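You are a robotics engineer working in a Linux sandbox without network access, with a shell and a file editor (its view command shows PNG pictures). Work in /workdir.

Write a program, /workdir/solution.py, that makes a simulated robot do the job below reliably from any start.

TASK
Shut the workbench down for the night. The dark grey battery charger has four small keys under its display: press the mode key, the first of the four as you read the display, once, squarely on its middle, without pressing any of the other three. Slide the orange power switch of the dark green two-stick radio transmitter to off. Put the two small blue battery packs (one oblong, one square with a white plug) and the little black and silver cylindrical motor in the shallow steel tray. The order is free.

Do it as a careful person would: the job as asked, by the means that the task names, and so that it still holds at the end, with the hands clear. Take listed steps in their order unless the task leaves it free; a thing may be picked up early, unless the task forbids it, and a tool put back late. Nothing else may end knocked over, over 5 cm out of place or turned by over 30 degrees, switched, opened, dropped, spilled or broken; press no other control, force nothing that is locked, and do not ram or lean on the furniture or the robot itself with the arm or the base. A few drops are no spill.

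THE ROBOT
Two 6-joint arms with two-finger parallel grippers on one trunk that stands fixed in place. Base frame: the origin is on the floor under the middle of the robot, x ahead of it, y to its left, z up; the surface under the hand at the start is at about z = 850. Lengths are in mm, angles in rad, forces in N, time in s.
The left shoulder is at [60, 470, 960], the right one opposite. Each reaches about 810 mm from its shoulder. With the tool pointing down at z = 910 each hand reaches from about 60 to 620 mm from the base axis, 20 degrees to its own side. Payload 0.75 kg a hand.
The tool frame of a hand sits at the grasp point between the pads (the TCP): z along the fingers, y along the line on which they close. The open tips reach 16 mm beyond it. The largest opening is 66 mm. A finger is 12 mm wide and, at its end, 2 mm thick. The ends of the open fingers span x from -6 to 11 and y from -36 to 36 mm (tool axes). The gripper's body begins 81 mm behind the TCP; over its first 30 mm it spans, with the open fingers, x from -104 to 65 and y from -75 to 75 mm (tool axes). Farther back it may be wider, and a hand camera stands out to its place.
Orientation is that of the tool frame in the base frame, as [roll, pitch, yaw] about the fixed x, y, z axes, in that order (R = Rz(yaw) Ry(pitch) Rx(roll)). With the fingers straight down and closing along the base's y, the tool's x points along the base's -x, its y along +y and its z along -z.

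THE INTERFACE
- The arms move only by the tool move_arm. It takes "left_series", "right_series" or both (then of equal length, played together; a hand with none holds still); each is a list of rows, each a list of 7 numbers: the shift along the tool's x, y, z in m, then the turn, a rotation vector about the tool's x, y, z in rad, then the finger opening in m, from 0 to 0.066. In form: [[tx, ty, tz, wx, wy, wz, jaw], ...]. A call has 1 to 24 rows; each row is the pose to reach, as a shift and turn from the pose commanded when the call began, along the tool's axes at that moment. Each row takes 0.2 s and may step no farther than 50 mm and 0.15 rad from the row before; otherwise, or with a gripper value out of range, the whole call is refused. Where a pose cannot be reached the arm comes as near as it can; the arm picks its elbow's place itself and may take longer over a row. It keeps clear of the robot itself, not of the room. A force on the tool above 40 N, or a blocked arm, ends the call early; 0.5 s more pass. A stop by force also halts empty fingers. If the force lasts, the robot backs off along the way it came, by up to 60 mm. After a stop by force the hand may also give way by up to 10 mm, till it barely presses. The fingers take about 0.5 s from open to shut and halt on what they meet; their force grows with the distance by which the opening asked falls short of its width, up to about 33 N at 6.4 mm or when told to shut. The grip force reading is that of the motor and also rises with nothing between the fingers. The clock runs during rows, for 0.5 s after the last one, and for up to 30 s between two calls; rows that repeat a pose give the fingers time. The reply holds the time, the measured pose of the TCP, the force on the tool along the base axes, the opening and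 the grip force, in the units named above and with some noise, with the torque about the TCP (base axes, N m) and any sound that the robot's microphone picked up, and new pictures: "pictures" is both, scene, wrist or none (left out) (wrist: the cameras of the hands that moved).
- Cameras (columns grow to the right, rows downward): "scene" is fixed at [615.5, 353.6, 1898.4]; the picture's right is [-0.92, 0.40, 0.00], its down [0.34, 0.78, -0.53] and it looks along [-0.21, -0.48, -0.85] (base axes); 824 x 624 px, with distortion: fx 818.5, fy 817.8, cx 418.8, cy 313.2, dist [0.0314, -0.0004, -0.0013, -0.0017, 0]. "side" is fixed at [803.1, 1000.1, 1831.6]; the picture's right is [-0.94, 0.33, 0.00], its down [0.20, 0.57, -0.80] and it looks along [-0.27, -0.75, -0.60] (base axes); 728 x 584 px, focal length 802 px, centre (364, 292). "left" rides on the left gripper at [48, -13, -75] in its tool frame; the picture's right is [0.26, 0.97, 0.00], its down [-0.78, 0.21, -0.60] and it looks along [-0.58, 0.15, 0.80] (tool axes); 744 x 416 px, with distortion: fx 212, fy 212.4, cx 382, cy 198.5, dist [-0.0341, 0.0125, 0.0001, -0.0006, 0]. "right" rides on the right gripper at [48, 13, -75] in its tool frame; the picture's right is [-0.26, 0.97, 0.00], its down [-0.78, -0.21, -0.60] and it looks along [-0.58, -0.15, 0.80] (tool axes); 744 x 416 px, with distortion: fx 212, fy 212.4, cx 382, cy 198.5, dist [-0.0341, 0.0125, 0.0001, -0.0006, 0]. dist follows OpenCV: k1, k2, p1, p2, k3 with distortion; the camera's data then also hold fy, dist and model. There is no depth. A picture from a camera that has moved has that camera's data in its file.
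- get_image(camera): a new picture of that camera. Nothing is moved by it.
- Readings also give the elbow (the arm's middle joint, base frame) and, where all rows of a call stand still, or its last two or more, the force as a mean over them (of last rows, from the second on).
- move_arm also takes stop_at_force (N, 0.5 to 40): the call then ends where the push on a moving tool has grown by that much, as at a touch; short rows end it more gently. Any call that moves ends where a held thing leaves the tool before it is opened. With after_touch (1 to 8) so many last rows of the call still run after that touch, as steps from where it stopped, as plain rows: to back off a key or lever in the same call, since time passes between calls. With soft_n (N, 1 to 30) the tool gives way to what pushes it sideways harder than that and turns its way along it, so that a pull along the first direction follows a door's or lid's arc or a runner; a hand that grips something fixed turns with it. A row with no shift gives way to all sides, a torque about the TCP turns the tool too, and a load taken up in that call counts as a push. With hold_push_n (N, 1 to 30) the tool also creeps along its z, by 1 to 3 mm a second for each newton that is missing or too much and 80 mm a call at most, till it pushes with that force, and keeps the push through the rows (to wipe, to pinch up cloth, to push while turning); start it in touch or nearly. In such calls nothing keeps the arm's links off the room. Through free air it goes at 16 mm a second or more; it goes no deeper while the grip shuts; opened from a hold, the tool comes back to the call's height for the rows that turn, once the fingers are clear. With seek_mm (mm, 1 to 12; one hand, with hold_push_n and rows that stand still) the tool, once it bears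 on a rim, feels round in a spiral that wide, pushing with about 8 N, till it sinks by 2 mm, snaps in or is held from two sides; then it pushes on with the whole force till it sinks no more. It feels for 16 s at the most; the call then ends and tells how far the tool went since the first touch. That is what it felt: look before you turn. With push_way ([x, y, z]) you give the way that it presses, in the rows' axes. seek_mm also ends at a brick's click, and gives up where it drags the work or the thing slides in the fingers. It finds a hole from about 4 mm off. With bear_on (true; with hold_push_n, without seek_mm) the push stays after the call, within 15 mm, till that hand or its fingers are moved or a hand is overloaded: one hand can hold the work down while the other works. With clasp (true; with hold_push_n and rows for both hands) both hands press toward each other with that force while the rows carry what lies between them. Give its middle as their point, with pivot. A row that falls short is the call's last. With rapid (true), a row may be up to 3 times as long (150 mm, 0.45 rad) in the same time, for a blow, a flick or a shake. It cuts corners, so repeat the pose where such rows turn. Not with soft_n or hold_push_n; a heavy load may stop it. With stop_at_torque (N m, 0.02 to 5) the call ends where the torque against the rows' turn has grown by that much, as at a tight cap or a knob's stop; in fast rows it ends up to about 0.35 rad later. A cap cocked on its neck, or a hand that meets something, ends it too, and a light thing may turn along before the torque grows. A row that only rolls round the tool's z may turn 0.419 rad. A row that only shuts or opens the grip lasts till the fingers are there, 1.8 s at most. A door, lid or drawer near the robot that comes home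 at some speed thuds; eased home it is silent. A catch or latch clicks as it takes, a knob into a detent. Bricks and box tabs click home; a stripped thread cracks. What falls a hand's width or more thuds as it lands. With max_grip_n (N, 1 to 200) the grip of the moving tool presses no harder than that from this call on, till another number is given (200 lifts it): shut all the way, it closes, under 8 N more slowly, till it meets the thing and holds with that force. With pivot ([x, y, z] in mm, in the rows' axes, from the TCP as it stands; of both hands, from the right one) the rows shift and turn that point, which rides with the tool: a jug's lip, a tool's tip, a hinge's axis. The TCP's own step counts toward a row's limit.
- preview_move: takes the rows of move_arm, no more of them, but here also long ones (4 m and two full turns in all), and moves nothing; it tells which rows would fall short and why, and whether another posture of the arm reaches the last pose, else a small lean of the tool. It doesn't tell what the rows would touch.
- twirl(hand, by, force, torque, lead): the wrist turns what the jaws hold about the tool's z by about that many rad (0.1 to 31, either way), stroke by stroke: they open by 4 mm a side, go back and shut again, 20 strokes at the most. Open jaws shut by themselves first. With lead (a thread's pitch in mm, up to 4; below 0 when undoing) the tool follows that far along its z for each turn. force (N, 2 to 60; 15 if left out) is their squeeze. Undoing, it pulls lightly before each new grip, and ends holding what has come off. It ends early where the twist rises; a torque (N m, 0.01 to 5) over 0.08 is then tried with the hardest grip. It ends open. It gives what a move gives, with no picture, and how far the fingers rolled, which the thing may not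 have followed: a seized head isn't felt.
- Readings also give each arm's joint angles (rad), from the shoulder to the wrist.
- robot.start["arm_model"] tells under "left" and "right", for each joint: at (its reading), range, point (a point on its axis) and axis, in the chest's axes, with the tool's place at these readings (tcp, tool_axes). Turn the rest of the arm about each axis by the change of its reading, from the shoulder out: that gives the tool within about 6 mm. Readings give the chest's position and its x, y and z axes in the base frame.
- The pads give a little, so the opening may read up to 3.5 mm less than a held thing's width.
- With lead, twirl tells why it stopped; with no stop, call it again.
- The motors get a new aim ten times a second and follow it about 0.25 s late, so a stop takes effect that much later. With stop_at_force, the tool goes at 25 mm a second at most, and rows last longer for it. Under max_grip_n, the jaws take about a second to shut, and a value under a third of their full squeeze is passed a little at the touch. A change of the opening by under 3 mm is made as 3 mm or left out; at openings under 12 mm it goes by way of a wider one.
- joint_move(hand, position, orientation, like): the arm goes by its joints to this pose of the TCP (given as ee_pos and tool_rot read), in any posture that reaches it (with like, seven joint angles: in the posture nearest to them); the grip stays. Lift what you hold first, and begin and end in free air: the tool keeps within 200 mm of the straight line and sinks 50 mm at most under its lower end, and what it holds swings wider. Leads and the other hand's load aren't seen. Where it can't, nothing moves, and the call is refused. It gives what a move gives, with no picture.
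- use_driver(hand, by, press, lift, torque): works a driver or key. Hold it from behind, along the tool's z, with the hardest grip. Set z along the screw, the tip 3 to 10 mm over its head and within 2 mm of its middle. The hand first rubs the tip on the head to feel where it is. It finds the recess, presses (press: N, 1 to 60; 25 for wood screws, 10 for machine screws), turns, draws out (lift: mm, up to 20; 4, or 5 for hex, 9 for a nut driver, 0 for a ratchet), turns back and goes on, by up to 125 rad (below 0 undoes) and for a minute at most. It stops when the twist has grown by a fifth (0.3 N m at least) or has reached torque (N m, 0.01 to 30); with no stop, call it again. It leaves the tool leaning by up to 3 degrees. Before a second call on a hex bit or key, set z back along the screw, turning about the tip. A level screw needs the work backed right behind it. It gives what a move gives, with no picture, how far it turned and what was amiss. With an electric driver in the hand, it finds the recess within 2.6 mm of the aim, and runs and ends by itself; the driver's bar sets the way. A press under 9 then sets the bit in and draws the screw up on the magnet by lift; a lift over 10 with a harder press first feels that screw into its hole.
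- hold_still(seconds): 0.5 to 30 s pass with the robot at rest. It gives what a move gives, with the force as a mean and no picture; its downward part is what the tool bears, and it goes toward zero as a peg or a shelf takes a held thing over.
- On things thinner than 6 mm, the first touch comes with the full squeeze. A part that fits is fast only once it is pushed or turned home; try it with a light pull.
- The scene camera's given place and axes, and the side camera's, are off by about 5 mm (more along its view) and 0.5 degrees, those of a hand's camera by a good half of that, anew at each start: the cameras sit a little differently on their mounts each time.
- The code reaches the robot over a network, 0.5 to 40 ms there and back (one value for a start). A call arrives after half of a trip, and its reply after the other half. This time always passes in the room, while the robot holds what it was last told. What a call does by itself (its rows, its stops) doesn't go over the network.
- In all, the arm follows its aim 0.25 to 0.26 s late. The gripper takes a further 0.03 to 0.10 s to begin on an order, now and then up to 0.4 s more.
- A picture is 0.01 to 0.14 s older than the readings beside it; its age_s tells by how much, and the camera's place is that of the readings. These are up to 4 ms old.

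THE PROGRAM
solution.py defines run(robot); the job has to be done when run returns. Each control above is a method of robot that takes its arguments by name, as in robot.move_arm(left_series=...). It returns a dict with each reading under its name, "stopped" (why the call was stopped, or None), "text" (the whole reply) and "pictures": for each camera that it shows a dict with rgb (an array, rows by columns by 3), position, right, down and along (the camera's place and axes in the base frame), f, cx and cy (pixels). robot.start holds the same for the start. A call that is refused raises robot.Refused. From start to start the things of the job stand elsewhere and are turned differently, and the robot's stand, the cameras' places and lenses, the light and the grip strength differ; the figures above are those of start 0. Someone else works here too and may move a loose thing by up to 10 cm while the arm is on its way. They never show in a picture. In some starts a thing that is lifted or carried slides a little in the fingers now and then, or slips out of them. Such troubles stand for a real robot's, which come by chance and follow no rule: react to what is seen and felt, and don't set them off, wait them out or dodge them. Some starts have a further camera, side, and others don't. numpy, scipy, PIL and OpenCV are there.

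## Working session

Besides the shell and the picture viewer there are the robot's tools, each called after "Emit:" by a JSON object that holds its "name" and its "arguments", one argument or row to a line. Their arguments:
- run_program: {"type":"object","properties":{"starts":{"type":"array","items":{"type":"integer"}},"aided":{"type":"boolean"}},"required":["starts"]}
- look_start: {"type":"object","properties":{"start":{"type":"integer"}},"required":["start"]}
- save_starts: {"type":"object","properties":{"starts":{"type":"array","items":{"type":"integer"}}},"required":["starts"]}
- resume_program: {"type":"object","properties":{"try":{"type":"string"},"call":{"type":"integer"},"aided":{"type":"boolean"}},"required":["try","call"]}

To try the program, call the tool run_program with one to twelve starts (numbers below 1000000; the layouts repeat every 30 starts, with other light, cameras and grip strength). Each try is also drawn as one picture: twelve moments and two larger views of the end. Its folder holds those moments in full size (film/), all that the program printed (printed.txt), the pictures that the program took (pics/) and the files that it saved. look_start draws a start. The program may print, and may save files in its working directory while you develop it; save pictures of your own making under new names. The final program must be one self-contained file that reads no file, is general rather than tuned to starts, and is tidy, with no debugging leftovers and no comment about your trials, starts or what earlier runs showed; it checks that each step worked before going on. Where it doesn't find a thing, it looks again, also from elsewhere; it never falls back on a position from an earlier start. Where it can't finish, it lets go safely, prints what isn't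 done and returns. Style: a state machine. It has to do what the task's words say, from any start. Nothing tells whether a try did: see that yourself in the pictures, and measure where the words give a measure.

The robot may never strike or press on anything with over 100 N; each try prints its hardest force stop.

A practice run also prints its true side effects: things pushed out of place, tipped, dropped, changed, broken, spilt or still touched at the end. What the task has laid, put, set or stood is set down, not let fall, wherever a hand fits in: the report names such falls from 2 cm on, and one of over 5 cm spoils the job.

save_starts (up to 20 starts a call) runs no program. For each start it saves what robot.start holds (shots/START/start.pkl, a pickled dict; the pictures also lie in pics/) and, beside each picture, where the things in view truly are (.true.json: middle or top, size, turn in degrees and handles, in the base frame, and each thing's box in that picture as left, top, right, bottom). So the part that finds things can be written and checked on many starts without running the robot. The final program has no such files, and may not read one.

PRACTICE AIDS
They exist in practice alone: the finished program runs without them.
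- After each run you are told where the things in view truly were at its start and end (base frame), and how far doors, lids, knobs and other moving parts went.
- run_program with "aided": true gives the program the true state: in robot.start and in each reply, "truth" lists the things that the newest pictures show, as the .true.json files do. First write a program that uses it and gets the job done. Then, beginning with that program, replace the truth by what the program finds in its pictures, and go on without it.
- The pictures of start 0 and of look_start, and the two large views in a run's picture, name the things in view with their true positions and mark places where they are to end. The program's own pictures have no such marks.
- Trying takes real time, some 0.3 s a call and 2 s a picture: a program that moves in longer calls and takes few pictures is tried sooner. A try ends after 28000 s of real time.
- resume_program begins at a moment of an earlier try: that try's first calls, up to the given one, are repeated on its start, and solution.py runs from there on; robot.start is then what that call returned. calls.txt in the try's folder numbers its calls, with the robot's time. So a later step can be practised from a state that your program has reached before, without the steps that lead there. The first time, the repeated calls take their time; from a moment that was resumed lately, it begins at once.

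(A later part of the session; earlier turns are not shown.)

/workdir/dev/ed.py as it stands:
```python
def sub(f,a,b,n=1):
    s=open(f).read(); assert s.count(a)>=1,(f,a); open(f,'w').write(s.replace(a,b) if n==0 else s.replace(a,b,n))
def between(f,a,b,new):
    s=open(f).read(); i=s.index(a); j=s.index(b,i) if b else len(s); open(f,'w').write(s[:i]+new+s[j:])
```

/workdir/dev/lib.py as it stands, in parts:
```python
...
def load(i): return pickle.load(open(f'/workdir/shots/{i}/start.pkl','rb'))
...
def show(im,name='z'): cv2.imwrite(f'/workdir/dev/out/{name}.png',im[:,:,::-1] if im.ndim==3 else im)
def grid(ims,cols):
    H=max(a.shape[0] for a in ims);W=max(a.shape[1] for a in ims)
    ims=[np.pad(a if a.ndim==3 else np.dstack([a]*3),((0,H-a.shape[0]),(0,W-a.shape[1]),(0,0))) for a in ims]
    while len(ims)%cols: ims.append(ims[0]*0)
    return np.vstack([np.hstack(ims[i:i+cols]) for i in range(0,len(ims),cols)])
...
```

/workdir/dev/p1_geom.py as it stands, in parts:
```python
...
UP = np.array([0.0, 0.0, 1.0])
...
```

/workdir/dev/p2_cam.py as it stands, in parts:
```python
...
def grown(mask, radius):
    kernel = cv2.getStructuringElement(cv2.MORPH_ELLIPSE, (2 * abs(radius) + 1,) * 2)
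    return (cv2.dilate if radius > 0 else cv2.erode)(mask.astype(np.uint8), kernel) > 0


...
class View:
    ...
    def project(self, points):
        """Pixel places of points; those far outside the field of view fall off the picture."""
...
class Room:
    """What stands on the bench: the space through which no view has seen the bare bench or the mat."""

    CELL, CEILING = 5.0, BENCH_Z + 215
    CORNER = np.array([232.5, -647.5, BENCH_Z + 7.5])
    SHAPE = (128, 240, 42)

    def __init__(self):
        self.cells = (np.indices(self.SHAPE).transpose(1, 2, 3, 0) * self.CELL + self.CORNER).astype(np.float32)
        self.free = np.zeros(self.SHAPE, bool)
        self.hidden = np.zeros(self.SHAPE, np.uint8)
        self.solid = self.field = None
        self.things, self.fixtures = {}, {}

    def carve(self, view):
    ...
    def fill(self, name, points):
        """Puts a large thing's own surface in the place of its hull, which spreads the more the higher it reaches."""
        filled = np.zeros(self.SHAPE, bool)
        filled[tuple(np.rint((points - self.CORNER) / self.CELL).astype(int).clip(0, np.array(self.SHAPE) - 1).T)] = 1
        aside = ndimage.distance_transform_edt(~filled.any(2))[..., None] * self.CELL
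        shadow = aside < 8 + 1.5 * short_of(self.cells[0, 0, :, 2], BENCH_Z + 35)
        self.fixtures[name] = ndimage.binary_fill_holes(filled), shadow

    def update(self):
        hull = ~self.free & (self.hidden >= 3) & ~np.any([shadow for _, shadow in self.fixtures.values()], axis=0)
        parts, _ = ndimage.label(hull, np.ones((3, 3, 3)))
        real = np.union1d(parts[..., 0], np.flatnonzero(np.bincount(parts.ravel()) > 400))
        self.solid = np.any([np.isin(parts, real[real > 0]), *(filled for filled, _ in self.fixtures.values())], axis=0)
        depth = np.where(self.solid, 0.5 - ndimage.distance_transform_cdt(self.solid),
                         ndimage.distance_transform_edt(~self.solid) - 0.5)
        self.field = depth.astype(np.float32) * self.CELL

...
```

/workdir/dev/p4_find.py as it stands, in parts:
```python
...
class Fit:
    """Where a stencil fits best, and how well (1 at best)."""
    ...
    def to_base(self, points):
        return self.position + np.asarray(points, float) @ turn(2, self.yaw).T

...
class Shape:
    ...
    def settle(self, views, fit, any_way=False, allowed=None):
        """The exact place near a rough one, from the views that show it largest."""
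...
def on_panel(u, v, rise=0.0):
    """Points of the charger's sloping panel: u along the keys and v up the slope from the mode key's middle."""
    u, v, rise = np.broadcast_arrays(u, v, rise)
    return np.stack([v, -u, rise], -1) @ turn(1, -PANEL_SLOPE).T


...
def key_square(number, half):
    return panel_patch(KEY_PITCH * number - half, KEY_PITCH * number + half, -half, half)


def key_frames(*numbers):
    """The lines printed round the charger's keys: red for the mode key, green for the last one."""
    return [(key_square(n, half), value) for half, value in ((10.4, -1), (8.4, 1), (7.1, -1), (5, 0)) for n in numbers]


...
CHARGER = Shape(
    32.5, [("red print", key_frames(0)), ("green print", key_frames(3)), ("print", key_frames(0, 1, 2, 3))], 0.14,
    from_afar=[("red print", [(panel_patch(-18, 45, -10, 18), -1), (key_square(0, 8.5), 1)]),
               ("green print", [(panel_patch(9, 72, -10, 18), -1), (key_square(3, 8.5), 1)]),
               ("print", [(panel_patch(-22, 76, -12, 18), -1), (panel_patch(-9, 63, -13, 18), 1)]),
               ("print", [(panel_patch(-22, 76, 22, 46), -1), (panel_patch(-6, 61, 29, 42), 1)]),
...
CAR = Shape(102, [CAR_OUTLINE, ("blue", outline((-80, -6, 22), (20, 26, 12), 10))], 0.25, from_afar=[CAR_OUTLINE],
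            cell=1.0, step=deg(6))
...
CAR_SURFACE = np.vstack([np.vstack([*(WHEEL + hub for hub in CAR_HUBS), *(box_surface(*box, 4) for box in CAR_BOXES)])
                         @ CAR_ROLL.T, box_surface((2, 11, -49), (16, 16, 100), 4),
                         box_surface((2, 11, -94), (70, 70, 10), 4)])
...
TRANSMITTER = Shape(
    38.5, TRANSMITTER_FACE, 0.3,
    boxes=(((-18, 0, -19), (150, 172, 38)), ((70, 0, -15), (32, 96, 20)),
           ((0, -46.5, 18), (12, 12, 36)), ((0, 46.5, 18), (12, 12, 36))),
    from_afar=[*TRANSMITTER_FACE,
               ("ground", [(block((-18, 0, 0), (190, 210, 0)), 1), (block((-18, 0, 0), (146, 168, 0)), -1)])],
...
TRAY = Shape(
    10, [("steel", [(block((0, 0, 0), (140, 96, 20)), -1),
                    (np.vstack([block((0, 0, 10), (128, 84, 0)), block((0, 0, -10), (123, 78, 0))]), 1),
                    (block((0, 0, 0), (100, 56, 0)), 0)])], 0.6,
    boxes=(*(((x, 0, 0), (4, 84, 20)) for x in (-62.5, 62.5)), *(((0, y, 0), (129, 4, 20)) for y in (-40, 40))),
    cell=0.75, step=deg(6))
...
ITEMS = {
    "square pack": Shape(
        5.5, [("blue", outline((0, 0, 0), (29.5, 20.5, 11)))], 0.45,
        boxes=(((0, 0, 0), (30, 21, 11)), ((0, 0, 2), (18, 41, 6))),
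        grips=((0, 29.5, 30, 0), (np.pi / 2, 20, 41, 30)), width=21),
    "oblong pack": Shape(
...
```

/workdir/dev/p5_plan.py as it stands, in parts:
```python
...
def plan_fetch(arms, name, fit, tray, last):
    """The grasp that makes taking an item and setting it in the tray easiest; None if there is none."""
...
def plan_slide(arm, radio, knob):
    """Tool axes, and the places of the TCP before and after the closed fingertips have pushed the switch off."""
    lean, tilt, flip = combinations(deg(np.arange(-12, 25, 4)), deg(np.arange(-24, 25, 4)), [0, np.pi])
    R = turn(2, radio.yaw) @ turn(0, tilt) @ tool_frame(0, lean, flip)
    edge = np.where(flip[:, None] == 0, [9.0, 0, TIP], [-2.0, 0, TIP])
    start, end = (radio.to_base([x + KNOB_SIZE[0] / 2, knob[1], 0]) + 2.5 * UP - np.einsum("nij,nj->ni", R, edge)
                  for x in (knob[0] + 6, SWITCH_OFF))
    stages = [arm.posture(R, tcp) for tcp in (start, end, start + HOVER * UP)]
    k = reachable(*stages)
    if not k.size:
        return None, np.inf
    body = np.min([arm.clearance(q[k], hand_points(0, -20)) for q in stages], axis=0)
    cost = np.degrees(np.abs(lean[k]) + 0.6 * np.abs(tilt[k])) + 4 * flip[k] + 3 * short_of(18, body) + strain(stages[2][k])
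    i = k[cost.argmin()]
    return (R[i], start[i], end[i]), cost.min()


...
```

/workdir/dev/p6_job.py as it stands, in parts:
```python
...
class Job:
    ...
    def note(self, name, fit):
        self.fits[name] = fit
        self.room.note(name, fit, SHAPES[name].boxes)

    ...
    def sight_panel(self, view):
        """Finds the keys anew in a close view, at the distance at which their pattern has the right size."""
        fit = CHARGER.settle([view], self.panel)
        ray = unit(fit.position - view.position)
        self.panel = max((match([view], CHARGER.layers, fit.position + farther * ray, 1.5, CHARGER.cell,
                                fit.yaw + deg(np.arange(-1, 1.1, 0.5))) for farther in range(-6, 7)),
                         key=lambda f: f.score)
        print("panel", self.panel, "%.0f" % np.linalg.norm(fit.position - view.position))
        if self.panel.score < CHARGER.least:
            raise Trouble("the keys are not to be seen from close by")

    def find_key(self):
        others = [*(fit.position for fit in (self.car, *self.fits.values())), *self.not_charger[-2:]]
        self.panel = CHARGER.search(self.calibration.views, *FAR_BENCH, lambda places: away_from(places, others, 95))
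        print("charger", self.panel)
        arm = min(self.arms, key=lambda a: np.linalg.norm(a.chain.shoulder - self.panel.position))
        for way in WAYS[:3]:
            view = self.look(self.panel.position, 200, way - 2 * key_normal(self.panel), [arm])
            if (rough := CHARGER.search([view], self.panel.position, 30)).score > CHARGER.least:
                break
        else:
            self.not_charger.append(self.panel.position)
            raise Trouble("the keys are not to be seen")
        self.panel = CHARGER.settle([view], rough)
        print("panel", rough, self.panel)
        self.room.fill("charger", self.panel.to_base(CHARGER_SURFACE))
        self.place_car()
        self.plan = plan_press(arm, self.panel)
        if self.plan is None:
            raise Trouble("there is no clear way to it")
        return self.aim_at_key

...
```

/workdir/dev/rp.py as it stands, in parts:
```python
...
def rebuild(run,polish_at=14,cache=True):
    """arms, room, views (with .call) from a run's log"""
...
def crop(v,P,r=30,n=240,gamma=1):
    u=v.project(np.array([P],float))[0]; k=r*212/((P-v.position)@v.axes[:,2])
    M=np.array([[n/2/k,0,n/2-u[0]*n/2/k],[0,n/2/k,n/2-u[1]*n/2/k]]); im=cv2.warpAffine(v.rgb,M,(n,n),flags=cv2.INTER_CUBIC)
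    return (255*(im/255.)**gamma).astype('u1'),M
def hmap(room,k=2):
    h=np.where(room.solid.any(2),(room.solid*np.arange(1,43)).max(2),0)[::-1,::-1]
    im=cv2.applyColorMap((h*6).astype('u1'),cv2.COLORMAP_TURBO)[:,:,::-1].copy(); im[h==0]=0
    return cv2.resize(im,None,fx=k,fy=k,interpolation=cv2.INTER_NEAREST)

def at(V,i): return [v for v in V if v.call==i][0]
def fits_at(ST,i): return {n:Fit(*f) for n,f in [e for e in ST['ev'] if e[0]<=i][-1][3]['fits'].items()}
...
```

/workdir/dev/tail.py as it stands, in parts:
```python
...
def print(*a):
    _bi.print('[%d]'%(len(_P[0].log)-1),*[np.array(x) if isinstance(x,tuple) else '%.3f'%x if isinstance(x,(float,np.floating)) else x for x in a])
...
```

Emit:
{"name": "run_program", "arguments": {
  "starts": [5,7,10,11],
  "aided": true
}}

```text
start 5: the program ran to its end; ended at 364 s after 93 calls; force stops 0; side effects: none; picture: runs/019_start5/film.png
truly, at the start (base frame, mm): charger mode key middle [758.0, -312.0, 883.0], slid to -0.0 (shut 0.0, open 1.0); radio power switch middle [500.0, 130.0, 892.0], slid to 10.0 (shut 0.0, open 10.0); flat battery pack middle [367.0, -134.0, 856.0], turned -29.0 degrees; steel parts tray top [514.0, -100.0, 852.0], turned -90.0 degrees; small battery pack middle [319.0, 63.0, 855.0], turned -155.0 degrees; brushless motor middle [414.0, -336.0, 858.0], turned -31.0 degrees; charger minus key middle [761.0, -330.0, 883.0], slid to -0.0 (shut 0.0, open 1.0); charger plus key middle [764.0, -348.0, 883.0], slid to -0.0 (shut 0.0, open 1.0); charger start key middle [766.0, -366.0, 883.0], slid to -0.0 (shut 0.0, open 1.0); steering stick middle [528.0, 84.0, 913.0], turned to 0.0 degrees (shut 0.0, open 25.0); throttle stick middle [528.0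, 176.0, 913.0], turned to -0.0 degrees (shut 0.0, open 25.0); radio transmitter middle [528.0, 130.0, 869.0], turned -90.0 degrees; steel parts tray middle [514.0, -100.0, 860.0], turned -90.0 degrees; front right wheel middle [581.0, -380.0, 966.0], turned to -0.0 degrees (shut 0.0, open 360.0); right steering knuckle middle [581.0, -391.0, 963.0], turned to 0.0 degrees (shut 0.0, open 28.0); steering tie rod middle [566.0, -433.0, 957.0], turned to -0.0 degrees (shut 0.0, open 30.0)
truly, at the end (base frame, mm): charger mode key middle [758.0, -312.0, 883.0], slid to -0.0 (shut 0.0, open 1.0); radio power switch middle [485.0, 131.0, 892.0], slid to -0.0 (shut 0.0, open 10.0); flat battery pack middle [514.0, -129.0, 858.0], turned -90.0 degrees; steel parts tray top [514.0, -100.0, 852.0], turned -90.0 degrees; small battery pack middle [514.0, -62.0, 857.0], turned 175.0 degrees; brushless motor middle [504.0, -95.0, 860.0], turned -33.0 degrees; charger minus key middle [761.0, -330.0, 883.0], slid to -0.0 (shut 0.0, open 1.0); charger plus key middle [764.0, -348.0, 883.0], slid to -0.0 (shut 0.0, open 1.0); charger start key middle [766.0, -366.0, 883.0], slid to -0.0 (shut 0.0, open 1.0); rear right wheel middle [736.0, -380.0, 966.0], turned to -0.0 degrees (shut 0.0, open 360.0); cream pack plug middle [690.0, -358.0, 1009.0], turned 96.0 degrees; crawler battery socket middle [682.0, -393.0, 948.0], turned 90.0 degrees; battery strap middle [675.0, -368.0, 1003.0], turned to 180.0 degrees (shut 0.0, open 180.0); cream pack balance plug middle [656.0, -376.0, 988.0], turned -35.0 degrees; controller lead middle [684.0, -399.0, 971.0]; controller lead middle [680.0, -399.0, 971.0]
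truly, parts that move: charger mode key slides from 0 (shut) to 1 (open) mm: -0 at the start, -0 to -0 on the way, -0 at the end; radio power switch slides from 0 (shut) to 10 (open) mm: 10 at the start, -0 to 10 on the way, -0 at the end; charger minus key slides from 0 (shut) to 1 (open) mm: -0 at the start, -0 to -0 on the way, -0 at the end; charger plus key slides from 0 (shut) to 1 (open) mm: -0 at the start, -0 to -0 on the way, -0 at the end; charger start key slides from 0 (shut) to 1 (open) mm: -0 at the start, -0 to -0 on the way, -0 at the end; steering stick turns from 0 (shut) to 25 (open) degrees: 0 at the start, 0 to 0 on the way, -0 at the end; throttle stick turns from 0 (shut) to 25 (open) degrees: -0 at the start, -0 to -0 on the way, -0 at the end; front right wheel turns from 0 (shut) to 360 (open) degrees: -0 at the start, -0 to -0 on the way, -0 at the end
[19] car [ 655.5 -434.   952. ] 0 0.36
[20] in tray
[33] in tray squ 0.79
[47] in tray obl 0.86 squ 0.80
[61] in tray obl 0.87 squ 0.79 mot 0.58
[63] knob [-28.2   0.2   3.5] 0.873
[64] transmitter 0.53 -> 0.47 [1.  0.5]
[70] slide [-1.9  2.1 -3.7]
[73] knob [-38.2   0.5   3.5] 0.877
[73] charger [ 763.  -312.5  882.5] 18 0.12
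[75] panel [ 761.5 -314.   882.5] 6 0.20 [ 758.5 -314.5  882.5] 10 0.14
[75] car [ 655.5 -434.   952. ] 0 0.36
[77] panel [ 757.7 -314.1  883.3] 9 0.11 158
[77] key: the keys are not to be seen from close by
[78] charger [ 769.  -314.   882.5] 6 0.15
[79] panel [ 760.  -312.5  882.5] 6 0.23 [ 760.8 -312.8  882.5] 7 0.09
[79] car [ 655.5 -434.   952. ] 0 0.36
[81] panel [ 757.9 -313.5  884.2] 10 0.10 164
[81] key: the keys are not to be seen from close by
[82] charger [ 767.5 -314.   882.5] 6 0.16
[83] panel [ 761.5 -314.   882.5] 6 0.22 [ 759.8 -313.2  882.5] 8 0.09
[83] car [ 655.5 -434.   952. ] 0 0.36
[85] panel [ 758.5 -313.1  883.3] 9 0.10 165
[85] key: the keys are not to be seen from close by
[86] charger [ 767.5 -314.   882.5] 6 0.17
[87] panel [ 760.  -314.   882.5] 6 0.23 [ 759.2 -313.2  882.5] 10 0.09
[87] car [ 654.5 -431.   952. ] 2 0.34
[89] panel [ 761.3 -313.9  881.7] 6 0.12 166
[89] key: the keys are not to be seen from close by
[90] charger [ 767.5 -314.   882.5] 6 0.17
[91] panel [ 761.5 -314.   882.5] 6 0.23 [ 760.2 -313.5  882.5] 7 0.08
[91] car [ 655.5 -434.   952. ] 1 0.33
[93] panel [ 763.  -314.5  880.1] 5 0.10 166
[93] key: the keys are not to be seen from close by
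[93] Traceback (most recent call last):
  File "solution.py", line 1576, in run
    try: j.run()
         ~~~~~^^
  File "solution.py", line 1163, in run
    state = state()
  File "solution.py", line 1569, in g
    if STATE['n']>MAXREC: raise KeyError('dev abort')
                          ^^^^^^^^^^^^^^^^^^^^^^^^^^^
KeyError: 'dev abort'

[93] cpu 169

start 7: the program ran to its end; ended at 336 s after 102 calls; force stops 0; side effects: none; picture: runs/019_start7/film.png
truly, at the start (base frame, mm): charger mode key middle [759.0, -262.0, 883.0], slid to -0.0 (shut 0.0, open 1.0); radio power switch middle [406.0, 81.0, 892.0], slid to 10.0 (shut 0.0, open 10.0); flat battery pack middle [248.0, -234.0, 856.0], turned -110.0 degrees; steel parts tray top [420.0, -149.0, 852.0], turned -90.0 degrees; small battery pack middle [307.0, -65.0, 855.0], turned -99.0 degrees; brushless motor middle [415.0, -324.0, 858.0], turned 115.0 degrees; charger minus key middle [761.0, -280.0, 883.0], slid to -0.0 (shut 0.0, open 1.0); charger plus key middle [764.0, -298.0, 883.0], slid to -0.0 (shut 0.0, open 1.0); charger start key middle [766.0, -315.0, 883.0], slid to -0.0 (shut 0.0, open 1.0); steel parts tray middle [420.0, -149.0, 860.0], turned -90.0 degrees; steering stick middle [434.0, 35.0, 913.0], turned to 0.0 degrees (shut 0.0, open 25.0); front right wheel middle [581.0, -330.0, 966.0], turned to -0.0 degrees (shut 0.0, open 360.0); right steering knuckle middle [581.0, -340.0, 963.0], turned to 0.0 degrees (shut 0.0, open 28.0); steering tie rod middle [566.0, -382.0, 957.0], turned to -0.0 degrees (shut 0.0, open 30.0); pickup body shell middle [689.0, 405.0, 888.0], turned -90.0 degrees; radio transmitter middle [434.0, 81.0, 869.0], turned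 -90.0 degrees
truly, at the end (base frame, mm): charger mode key middle [759.0, -262.0, 883.0], slid to -0.0 (shut 0.0, open 1.0); radio power switch middle [386.0, 81.0, 892.0], slid to 0.6 (shut 0.0, open 10.0); flat battery pack middle [418.0, -115.0, 858.0], turned -124.0 degrees; steel parts tray top [420.0, -149.0, 852.0], turned -90.0 degrees; small battery pack middle [420.0, -188.0, 857.0], turned -174.0 degrees; brushless motor middle [414.0, -154.0, 860.0], turned 114.0 degrees; charger minus key middle [761.0, -280.0, 883.0], slid to -0.0 (shut 0.0, open 1.0); charger plus key middle [764.0, -298.0, 883.0], slid to -0.0 (shut 0.0, open 1.0); charger start key middle [766.0, -315.0, 883.0], slid to -0.0 (shut 0.0, open 1.0); front left wheel middle [581.0, -432.0, 938.0], turned to -0.0 degrees (shut 0.0, open 360.0); left steering knuckle middle [581.0, -422.0, 941.0], turned to 0.0 degrees (shut 0.0, open 28.0); steering tie rod middle [566.0, -382.0, 957.0], turned to -0.0 degrees (shut 0.0, open 30.0); charge lead socket middle [594.0, -534.0, 857.0], turned 49.0 degrees; right steering knuckle middle [581.0, -340.0, 963.0], turned to 0.0 degrees (shut 0.0, open 28.0); motor lead middle [593.0, -487.0, 856.0], turned -90.0 degrees
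truly, parts that move: charger mode key slides from 0 (shut) to 1 (open) mm: -0 at the start, -0 to 0.9 on the way, -0 at the end; radio power switch slides from 0 (shut) to 10 (open) mm: 10 at the start, 0.6 to 10 on the way, 0.6 at the end; charger minus key slides from 0 (shut) to 1 (open) mm: -0 at the start, -0 to -0 on the way, -0 at the end; charger plus key slides from 0 (shut) to 1 (open) mm: -0 at the start, -0 to -0 on the way, -0 at the end; charger start key slides from 0 (shut) to 1 (open) mm: -0 at the start, -0 to -0 on the way, -0 at the end; steering stick turns from 0 (shut) to 25 (open) degrees: 0 at the start, 0 to 0 on the way, 0 at the end; front right wheel turns from 0 (shut) to 360 (open) degrees: -0 at the start, -0 to -0 on the way, -0 at the end; right steering knuckle turns from 0 (shut) to 28 (open) degrees: 0 at the start, 0 to 0 on the way, 0 at the end
[19] car [ 659.5 -378.5  952. ] 1 0.38
[20] in tray
[23] square pack 0.76 -> 0.66 [-0.5 -0.5]
[34] in tray squ 0.71
[47] in tray obl 0.88 squ 0.78
[59] in tray obl 0.89 squ 0.78 mot 0.61
[60] knob [-28.5   0.    3.5] 0.843
[70] slide [-1.3  1.8 -3. ]
[73] knob [-33.7   0.    3.5] 0.899
[80] slide [-1.4  1.  -2.9]
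[83] knob [-37.5   0.3   3.5] 0.884
[83] charger [ 769.  -258.5  882.5] 6 0.12
[86] panel [ 760.  -258.5  882.5] 6 0.26 [ 758.  -260.   882.5] 11 0.09
[86] car [ 659.5 -379.5  952. ] -0 0.38
[88] panel [ 759.8 -258.8  882.5] 7 0.15 160
[89] panel [ 759.5 -259.2  882.5] 8 0.18 129
[92] aim [7.9 0.3]
[93] heard: click
[93] press [-2.4  0.6] [-1.4  0.5 -1.9]
[100] in tray obl 0.85 squ 0.78 mot 0.61
[102] The workbench is shut down.
[102] cpu 108

start 10: the program ran to its end; ended at 315 s after 97 calls; force stops 0; side effects: none; picture: runs/019_start10/film.png
truly, at the start (base frame, mm): charger mode key middle [758.0, -262.0, 883.0], slid to -0.0 (shut 0.0, open 1.0); radio power switch middle [461.0, 180.0, 892.0], slid to 10.0 (shut 0.0, open 10.0); flat battery pack middle [381.0, -139.0, 856.0], turned 14.0 degrees; steel parts tray top [475.0, -50.0, 852.0], turned -90.0 degrees; small battery pack middle [331.0, 30.0, 855.0], turned 49.0 degrees; brushless motor middle [497.0, -156.0, 858.0], turned -54.0 degrees; charger minus key middle [761.0, -280.0, 883.0], slid to -0.0 (shut 0.0, open 1.0); charger plus key middle [764.0, -298.0, 883.0], slid to -0.0 (shut 0.0, open 1.0); charger start key middle [766.0, -316.0, 883.0], slid to -0.0 (shut 0.0, open 1.0); steering stick middle [489.0, 134.0, 913.0], turned to 0.0 degrees (shut 0.0, open 25.0); throttle stick middle [489.0, 226.0, 913.0], turned to -0.0 degrees (shut 0.0, open 25.0); radio transmitter middle [489.0, 180.0, 869.0], turned -90.0 degrees; steel parts tray middle [475.0, -50.0, 860.0], turned -90.0 degrees; front left wheel middle [581.0, -432.0, 938.0], turned to -0.0 degrees (shut 0.0, open 360.0); left steering knuckle middle [581.0, -422.0, 941.0], turned to 0.0 degrees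 (shut 0.0, open 28.0); charge lead socket middle [594.0, -534.0, 857.0], turned 49.0 degrees
truly, at the end (base frame, mm): radio power switch middle [449.0, 180.0, 892.0], slid to 0.7 (shut 0.0, open 10.0); flat battery pack middle [465.0, -81.0, 858.0], turned 89.0 degrees; steel parts tray top [475.0, -50.0, 852.0], turned -90.0 degrees; small battery pack middle [476.0, -12.0, 857.0], turned -11.0 degrees; brushless motor middle [464.0, -50.0, 860.0], turned 7.0 degrees; charger minus key middle [761.0, -280.0, 883.0], slid to -0.0 (shut 0.0, open 1.0); front left wheel middle [581.0, -432.0, 938.0], turned to -0.0 degrees (shut 0.0, open 360.0); steering tie rod middle [566.0, -383.0, 957.0], turned to -0.0 degrees (shut 0.0, open 30.0); steering servo arm middle [573.0, -384.0, 962.0], turned to 0.0 degrees (shut 0.0, open 30.0); right steering knuckle middle [581.0, -341.0, 963.0], turned to 0.0 degrees (shut 0.0, open 28.0); front right wheel middle [581.0, -330.0, 966.0], turned to -0.0 degrees (shut 0.0, open 360.0)
truly, parts that move: charger mode key slides from 0 (shut) to 1 (open) mm: -0 at the start, -0 to 0.7 on the way, -0 at the end; radio power switch slides from 0 (shut) to 10 (open) mm: 10 at the start, 0.7 to 10 on the way, 0.7 at the end; charger minus key slides from 0 (shut) to 1 (open) mm: -0 at the start, -0 to -0 on the way, -0 at the end; charger plus key slides from 0 (shut) to 1 (open) mm: -0 at the start, -0 to -0 on the way, -0 at the end; charger start key slides from 0 (shut) to 1 (open) mm: -0 at the start, -0 to -0 on the way, -0 at the end; steering stick turns from 0 (shut) to 25 (open) degrees: 0 at the start, 0 to 0 on the way, 0 at the end; throttle stick turns from 0 (shut) to 25 (open) degrees: -0 at the start, -0 to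 -0 on the way, -0 at the end; front left wheel turns from 0 (shut) to 360 (open) degrees: -0 at the start, -0 to -0 on the way, -0 at the end
[20] car [ 653. -384.  952.] -0 0.36
[21] in tray
[34] in tray squ 0.82
[47] in tray obl 0.89 squ 0.81
[61] in tray obl 0.89 squ 0.84 mot 0.57
[65] knob [-28.5   0.3   3.5] 0.840
[73] slide [-1.3  1.4 -3.5]
[76] knob [-37.5  -0.1   3.5] 0.868
[76] charger [ 763.  -267.5  882.5] 6 0.15
[78] panel [ 754.  -266.   882.5] 12 0.32 [ 755.8 -266.5  882.5] 9 0.09
[78] car [ 652. -385.  952.] -0 0.36
[81] panel [ 755.6 -265.8  881.7] 8 0.23 163
[82] panel [ 757.6 -266.5  879.1] 7 0.21 138
[88] aim [1.8 0.2]
[89] heard: click
[89] press [-0.3  0.8] [-0.5 -0.7  0. ]
[95] in tray obl 0.88 squ 0.82 mot 0.57
[97] The workbench is shut down.
[97] cpu 101

start 11: the program ran to its end; ended at 365 s after 106 calls; force stops 0; side effects: pack navy tipped; picture: runs/019_start11/film.png
truly, at the start (base frame, mm): charger mode key middle [759.0, -262.0, 883.0], slid to -0.0 (shut 0.0, open 1.0); radio power switch middle [344.0, 180.0, 892.0], slid to 10.0 (shut 0.0, open 10.0); flat battery pack middle [314.0, -160.0, 856.0], turned -123.0 degrees; steel parts tray top [358.0, -50.0, 852.0], turned -90.0 degrees; small battery pack middle [265.0, 1.0, 855.0], turned 81.0 degrees; brushless motor middle [286.0, -270.0, 858.0], turned -30.0 degrees; charger minus key middle [761.0, -280.0, 883.0], slid to -0.0 (shut 0.0, open 1.0); steering stick middle [372.0, 134.0, 913.0], turned to 0.0 degrees (shut 0.0, open 25.0); throttle stick middle [372.0, 226.0, 913.0], turned to -0.0 degrees (shut 0.0, open 25.0); radio transmitter middle [372.0, 180.0, 869.0], turned -90.0 degrees; steel parts tray middle [358.0, -50.0, 860.0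], turned -90.0 degrees; cleaning brush middle [518.0, 250.0, 867.0], turned -10.0 degrees
truly, at the end (base frame, mm): charger mode key middle [759.0, -262.0, 883.0], slid to -0.0 (shut 0.0, open 1.0); radio power switch middle [331.0, 180.0, 892.0], slid to -0.0 (shut 0.0, open 10.0); flat battery pack middle [359.0, -81.0, 857.0], turned -80.0 degrees; steel parts tray top [358.0, -50.0, 852.0], turned -90.0 degrees; small battery pack middle [357.0, -19.0, 857.0], turned 171.0 degrees; brushless motor middle [346.0, -49.0, 860.0], turned 45.0 degrees; charger minus key middle [761.0, -280.0, 883.0], slid to -0.0 (shut 0.0, open 1.0); front left wheel middle [581.0, -432.0, 938.0], turned to -0.0 degrees (shut 0.0, open 360.0); charge lead socket middle [594.0, -534.0, 857.0], turned 49.0 degrees; throttle stick middle [369.0, 226.0, 913.0], turned to -0.0 degrees (shut 0.0, open 25.0); motor lead middle [593.0, -487.0, 856.0], turned -90.0 degrees
truly, parts that move: charger mode key slides from 0 (shut) to 1 (open) mm: -0 at the start, -0 to 1.2 on the way, -0 at the end; radio power switch slides from 0 (shut) to 10 (open) mm: 10 at the start, -0 to 10 on the way, -0 at the end; charger minus key slides from 0 (shut) to 1 (open) mm: -0 at the start, -0 to -0 on the way, -0 at the end; steering stick turns from 0 (shut) to 25 (open) degrees: 0 at the start, 0 to 0 on the way, 0 at the end; throttle stick turns from 0 (shut) to 25 (open) degrees: -0 at the start, -0 to -0 on the way, -0 at the end; front left wheel turns from 0 (shut) to 360 (open) degrees: -0 at the start, -0 to -0 on the way, -0 at the end; right steering knuckle turns from 0 (shut) to 28 (open) degrees: 0 at the start, 0 to 0 on the way, 0 at the end; charger plus key slides from 0 (shut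) to 1 (open) mm: -0 at the start, -0 to -0 on the way, -0 at the end
[19] car [ 657. -381.  952.] 0 0.43
[20] in tray
[22] square pack 0.79 -> 0.65 [ 1. -1.]
[27] STOP stopped in row 8 (right hand): the held thing left the tool; the commanded pose is now the measured one
[28] square pack: stopped in row 8 (right hand): the held thing left the tool; the commanded pose is now the measured one
[34] in tray
[49] in tray squ 0.86
[62] in tray squ 0.93 obl 0.88
[74] in tray squ 0.92 obl 0.88 mot 0.60
[75] knob [-28.2   0.    3.5] 0.875
[85] slide [-1.8  0.9 -1.9]
[88] knob [-38.   -0.2   3.5] 0.876
[88] charger [ 769.  -264.5  882.5] 12 0.13
[90] panel [ 758.5 -258.5  882.5] 12 0.28 [ 759.8 -260.2  882.5] 10 0.10
[90] car [ 659. -383.  952.] 0 0.33
[93] panel [ 757.1 -259.4  885.7] 8 0.19 163
[94] panel [ 759.5 -260.6  883.2] 8 0.22 136
[97] aim [9.4 0.3]
[98] heard: click
[98] press [-0.9  1. ] [ 0.4 -0.4 -1.2]
[104] in tray squ 0.92 obl 0.88 mot 0.60
[106] The workbench is shut down.
[106] cpu 115
```

```bash
cd /workdir/dev; cat > q15.py <<'E'
from rp import *
ims=[]
for run,cs in (('019_start5',(77,81,93)),('019_start7',(89,))):
    arms,room,V,TT,log,ST=rebuild(run)
    for i in cs:
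        v=at(V,i); e=[e for e in ST['ev'] if e[0]>=i][0]; p=Fit(*e[3]['panel']); im,M=crop(v,p.to_base(on_panel(27,8)),50,330,0.7)
        for n in range(4):
            u=v.project(p.to_base(key_square(n,7.75)))@M[:,:2].T+M[:,2]
            for x in u: cv2.circle(im,tuple(np.rint(x).astype(int)),1,(255,255,0),-1)
        ims.append(im)
arms,room,V,TT,log,ST=rebuild('019_start11'); print([(e[0],e[1]) for e in ST['ev']][3:16],[v.call for v in V][14:24])
f=fits_at(ST,22)['square pack']; print(f,fits_at(ST,38)['square pack'])
for v in [v for v in V if v.call>22][:2]+[v for v in V if v.call>34][:2]: ims.append(crop(v,f.position,60,330)[0])
show(grid(ims,4)); print(log[27][2]['text'][:900])
E
python q15.py
```

```text
[(20, 'choose'), (20, 'find_item'), (21, 'hover'), (22, 'take_hold'), (26, 'carry'), (28, 'recover'), (28, 'let_go'), (29, 'check_tray'), (34, 'choose'), (34, 'find_item'), (38, 'hover'), (39, 'take_hold'), (43, 'carry')] [20, 21, 22, 24, 26, 27, 30, 32, 34, 35]
[ 311.  -158.   855.5] 58 0.65 [ 390.8 -149.   855.5] 114 0.83
t: 118.7
left_ee_pos: [262.9, 592.4, 1127.8]
left_tool_rot: [-3.1, -0.005, -2.615]
left_contact_force: [0.0, -0.8, 0.2]
left_ft_torque: [0.03, 0.0, -0.02]
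left_opening: 66.1
left_grip_force: 0.0
left_joint angles: [-0.578, -0.374, 0.0, 1.723, 0.042, 1.801, -0.042]
left_elbow: [15.1, 440.0, 1261.0]
right_ee_pos: [413.2, -98.2, 903.6]
right_tool_rot: [-2.967, 0.649, -0.325]
right_contact_force: [11.3, 8.5, 1.1]
right_ft_torque: [-0.31, 0.19, 0.17]
right_opening: 0.0
right_grip_force: 14.9
right_joint angles: [0.585, 0.782, 0.0, 1.026, 0.614, 1.609, -2.238]
right_elbow: [272.0, -330.0, 1130.9]
right joints allow a turn about the tool's z of: [5.236, -0.698]
chest position: [-0.2, -0.1, 959.8]
chest axes: [[1.0, 0.0, 0.0], [0.0, 1.0, 0.0], [0.0, 0.0, 1.0]]
stopped in row 8 (right hand): the held thing left the tool; the commanded pose is now the measured one
```

View /workdir/dev/out/z.png

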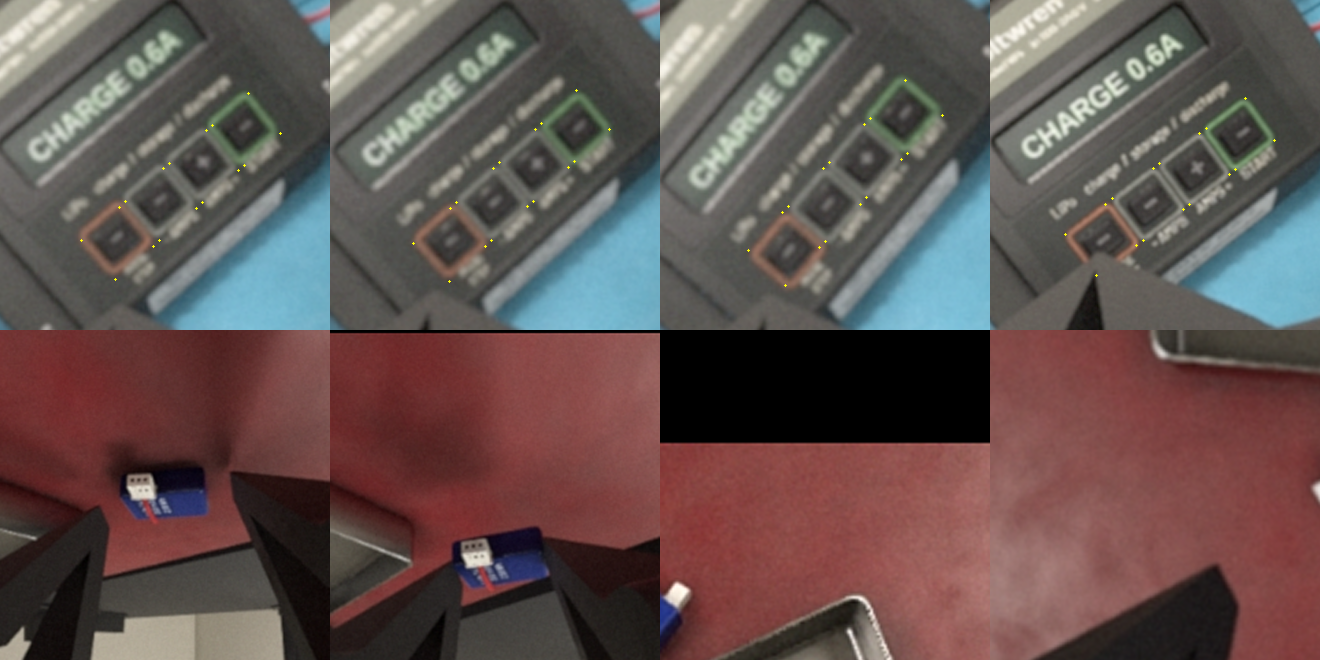

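```bash
cd /workdir/dev; cat > q16.py <<'E'
import sys,pickle,numpy as np
np.set_printoptions(precision=0,suppress=True)
for run in sys.argv[1:]:
    log,ST=pickle.load(open(f'/workdir/runs/{run}/log.pkl','rb')); out=[]
    for e in ST['ev']:
        if e[1]=='set_down' or (e[1]=='recover' and e[3]['grasp']):
            s,R,tcp,c=e[3]['grasp']; d=e[3]['deliv']
            out.append('%s%s %s lean %.0f tilt %.0f c%.0f+%.0f'%('!'*(e[1]=='recover'),e[2][:3],s[0],np.degrees(np.arcsin(R[2,0])),np.degrees(np.arcsin(R[2,1])),c,d[2] if d else -1))
    print(run,' | '.join(out))
E
python q16.py 017_start5 017_start6 017_start7 018_start1 018_start10 018_start11 019_start5 019_start7 019_start10 019_start11 009_start21 009_start25 009_start2 009_start19
```

```text
017_start5 squ r lean -0 tilt 0 c7+15 | obl r lean 18 tilt 0 c15+2 | mot r lean -0 tilt 0 c3+15 | !key r lean -0 tilt 0 c3+15 | !key r lean -0 tilt 0 c3+15 | !key r lean -0 tilt 0 c3+15 | !key r lean -0 tilt 0 c3+15 | !key r lean -0 tilt 0 c3+15
017_start6 squ r lean 18 tilt 0 c47+11 | obl r lean -0 tilt 0 c4+9 | !mot r lean -30 tilt 0 c11+9 | mot r lean -36 tilt 0 c79+3 | !key r lean -36 tilt 0 c79+3
017_start7 squ r lean -36 tilt 0 c14+11 | obl r lean 12 tilt 0 c23+4 | mot r lean -0 tilt 0 c4+1 | !key r lean -0 tilt 0 c4+1 | !key r lean -0 tilt 0 c4+1 | !key r lean -0 tilt 0 c4+1 | !key r lean -0 tilt 0 c4+1 | !key r lean -0 tilt 0 c4+1
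018_start1 squ r lean -0 tilt 0 c5+15 | obl r lean -30 tilt 0 c11+9 | mot r lean -0 tilt 0 c1+2
018_start10 squ r lean -0 tilt 0 c4+14 | obl r lean -18 tilt 0 c16+5 | mot r lean -6 tilt 0 c9+4
018_start11 squ r lean -35 tilt -10 c24+8 | !obl l lean 29 tilt -10 c47+8 | mot r lean -6 tilt -10 c23+1
019_start5 squ r lean -0 tilt 0 c7+15 | obl r lean 18 tilt 0 c15+2 | mot r lean 6 tilt 0 c5+11 | !key r lean 6 tilt 0 c5+11 | !key r lean 6 tilt 0 c5+11 | !key r lean 6 tilt 0 c5+11 | !key r lean 6 tilt 0 c5+11 | !key r lean 6 tilt 0 c5+11
019_start7 squ r lean -36 tilt 0 c13+11 | obl r lean 6 tilt 0 c22+4 | mot r lean -0 tilt 0 c6+1
019_start10 squ r lean -0 tilt 0 c4+14 | obl r lean -18 tilt 0 c16+5 | mot r lean -6 tilt 0 c8+9
019_start11 !squ r lean -35 tilt -10 c24+8 | squ r lean 6 tilt 0 c14+12 | obl r lean -0 tilt 0 c1+11 | mot r lean -0 tilt 0 c4+7
009_start21 squ l lean 18 tilt 0 c13+14 | obl l lean 30 tilt 0 c15+5 | mot r lean 12 tilt 0 c10+21 | !key r lean 12 tilt 0 c10+21 | !key r lean 12 tilt 0 c10+21 | !key r lean 12 tilt 0 c10+21
009_start25 squ l lean 29 tilt -10 c35+7 | !obl l lean 6 tilt 10 c39+7 | obl l lean -0 tilt 0 c4+7 | mot r lean -36 tilt 0 c24+18 | !key r lean -36 tilt 0 c24+18 | !key r lean -36 tilt 0 c24+18
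009_start2 squ r lean 18 tilt 0 c14+5 | obl r lean 36 tilt 0 c25+8 | mot r lean 35 tilt -10 c76+11
009_start19 squ r lean 6 tilt 10 c20+6 | obl r lean 24 tilt 10 c35+3 | mot r lean -0 tilt 0 c2+4 | !key r lean -0 tilt 0 c2+4
```

```bash
cd /workdir/dev; cat > q17.py <<'E'
from rp import *
ims=[]
for run,upto in (('019_start11',21),('019_start7',21),('017_start6',21),('009_start25',21)):
    arms,room,V,TT,log,ST=rebuild(run)
    for v in V:
        if v.call<=upto: room.carve(v)
    F=fits_at(ST,upto+1)
    for n,x in F.items(): room.note(n,x,{"tray": TRAY, "transmitter": TRANSMITTER, **ITEMS}[n].boxes)
    room.fill('car',CAR.settle(V[:14],Fit(np.array(TT['charger mode key']['centre'])+[-102,-121,69],0,1)).to_base(CAR_SURFACE)); room.update(); im=hmap(room,3)
    for n,x in F.items():
        c=((np.array(room.SHAPE[:2])-.5-(x.position[:2]-room.CORNER[:2])/5)*3).astype(int); cv2.putText(im,n[:2],(c[1]-6,c[0]+4),0,0.45,(255,255,255),1)
    ims.append(im)
show(grid(ims,2))
E
python q17.py
```

```text
(no output)
```

View /workdir/dev/out/z.png

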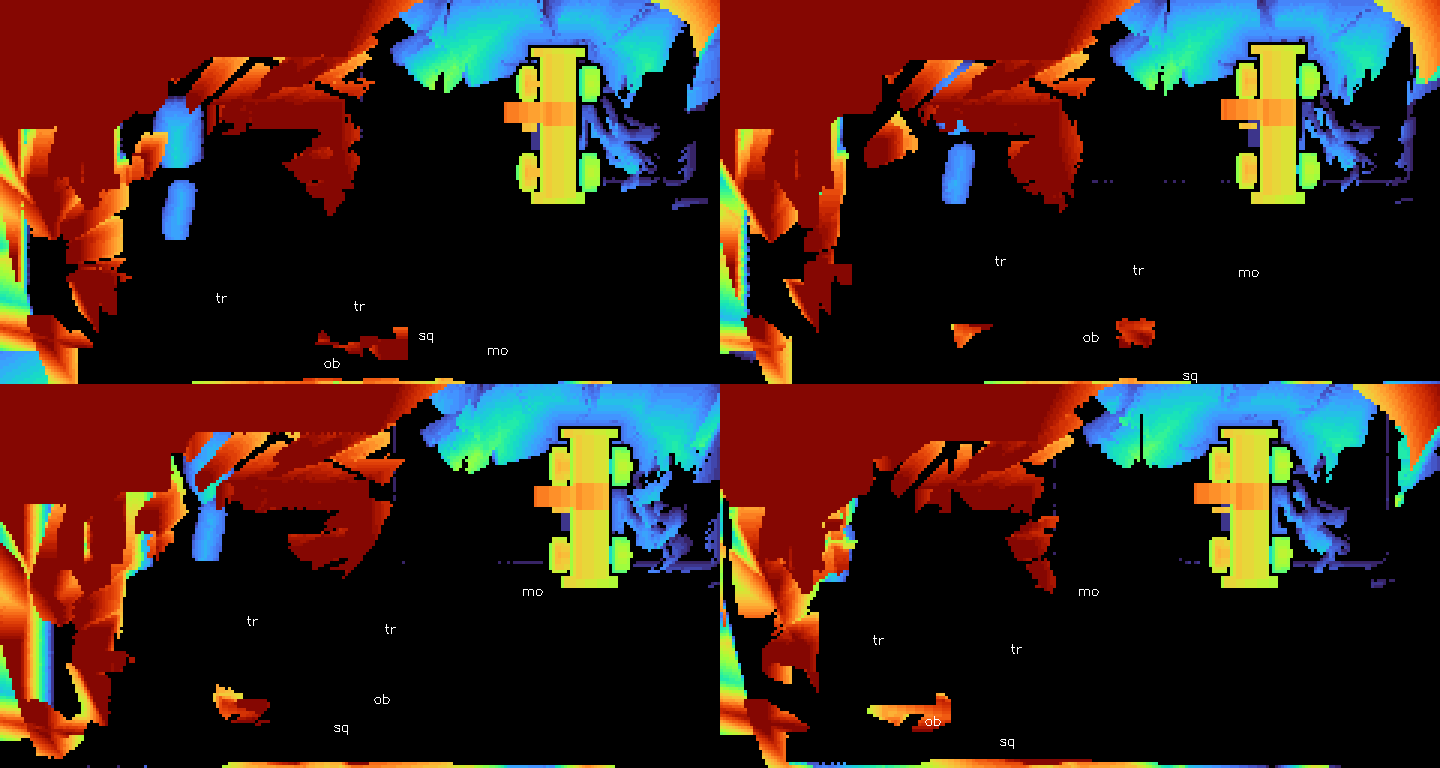

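```bash
cd /workdir/dev; cat > q18.py <<'E'
from rp import *
import lib
ims=[lib.load(11)['pictures']['scene']['rgb']]
arms,room,V,TT,log,ST=rebuild('019_start11')
for v in V:
    if v.call<=21: room.carve(v)
room.update(); parts,_=ndimage.label(room.solid,np.ones((3,3,3))); n=np.bincount(parts.ravel())
for k in np.flatnonzero(n>150)[1:]:
    c=room.cells[parts==k]; print(n[k],c.min(0),c.max(0),'hidden',np.median(room.hidden[parts==k]))
ims.append(cv2.resize(at(V,7).rgb,None,fx=.8,fy=.8)); show(grid(ims,2))
E
python q18.py
```

```text
338 [ 232.5 -467.5  857.5] [ 232.5 -382.5  997.5] hidden 3.0
1829 [ 232.5 -222.5  857.5] [ 237.5  227.5 1037.5] hidden 4.0
207665 [ 232.5 -647.5  857.5] [ 867.5  547.5 1062.5] hidden 5.0
4822 [257.5 112.5 927.5] [ 407.5  247.5 1062.5] hidden 4.0
405 [ 262.5  -17.5 1002.5] [ 297.5   97.5 1062.5] hidden 3.0
631 [ 272.5 -127.5 1012.5] [ 322.5   22.5 1062.5] hidden 4.0
10805 [277.5  92.5 857.5] [462.5 277.5 947.5] hidden 7.0
2458 [ 317.5 -112.5  857.5] [397.5  12.5 902.5] hidden 12.0
1296 [467.5 222.5 857.5] [567.5 277.5 902.5] hidden 8.0
2732 [592.5 212.5 857.5] [707.5 297.5 917.5] hidden 8.0
719 [ 627.5 -597.5  892.5] [ 832.5 -527.5 1037.5] hidden 4.0
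1331 [682.5  97.5 947.5] [ 857.5  237.5 1062.5] hidden 7.0
1341 [ 687.5 -647.5  857.5] [ 867.5 -597.5  927.5] hidden 3.0
```

View /workdir/dev/out/z.png

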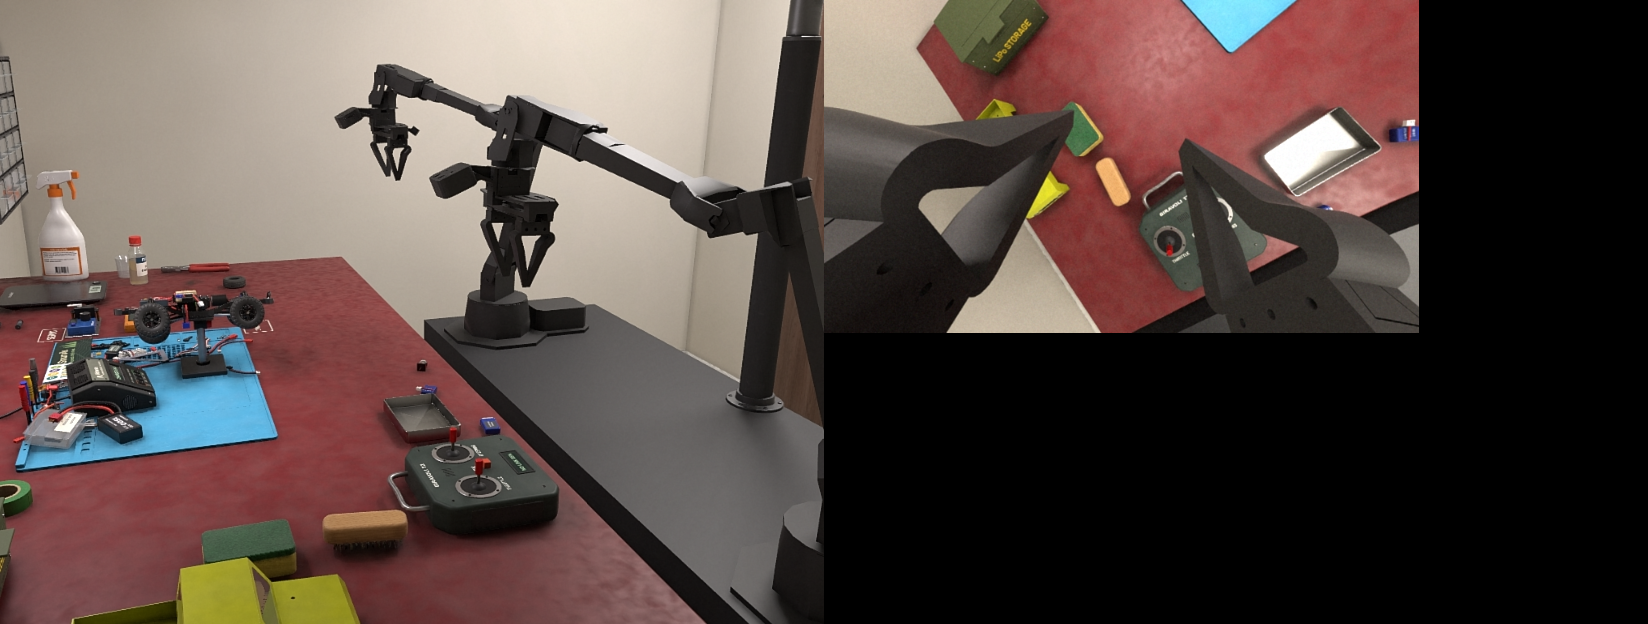

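```bash
cd /workdir/dev; python - <<'E'
from ed import *
f='p6_job.py'
between('p2_cam.py','        parts, _ = ndimage.label(hull','        depth = np.where','''        if "car" in self.fixtures:
            for level in range(1, self.SHAPE[2]):  # nothing else on the bench overhangs much
                hull[..., level] &= grown(hull[..., level - 1], level % 2)
        self.solid = np.any([hull, *(filled for filled, _ in self.fixtures.values())], axis=0)
''')
sub('p2_cam.py','CORNER = np.array([232.5,','CORNER = np.array([252.5,')
sub('p2_cam.py','SHAPE = (128, 240, 42)','SHAPE = (124, 240, 42)')
sub(f,'if self.panel.score < CHARGER.least:','if self.panel.score < CHARGER.least:')
sub('p4_find.py','key_frames(0, 1, 2, 3))], 0.14,','key_frames(0, 1, 2, 3))], 0.06,')
sub(f,'30)).score > CHARGER.least:','30)).score > 2.3 * CHARGER.least:')
sub('p5_plan.py','+ 2.5 * UP - np.einsum','+ 4 * UP - np.einsum')
E
cat >> q17.py <<'E'
E
python - <<'E'
import re
s=open('/workdir/dev/q17.py').read()
s=s.replace("    ims.append(im)\n","""    ims.append(im); out=[]
    for n in ITEMS:
        g=plan_fetch(list(arms.values()),n,F[n],F['tray'],False); out.append('%s lean %.0f tilt %.0f c%.0f'%(g.arm.side[0],np.degrees(np.arcsin(g.R[2,0])),np.degrees(np.arcsin(g.R[2,1])),g.cost) if g else 'None')
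    print(run,out)
""")
open('/workdir/dev/q17.py','w').write(s)
E
python q17.py
```

```text
019_start11 ['r lean -0 tilt 0 c4', 'r lean -0 tilt 0 c5', 'r lean -0 tilt 0 c4']
019_start7 ['r lean -0 tilt 0 c4', 'r lean -0 tilt 0 c5', 'r lean -0 tilt 0 c3']
017_start6 ['r lean -0 tilt 0 c5', 'r lean -0 tilt 0 c5', 'r lean 24 tilt 0 c11']
009_start25 ['l lean -0 tilt 0 c5', 'l lean -0 tilt 0 c5', 'r lean -18 tilt 0 c11']
```

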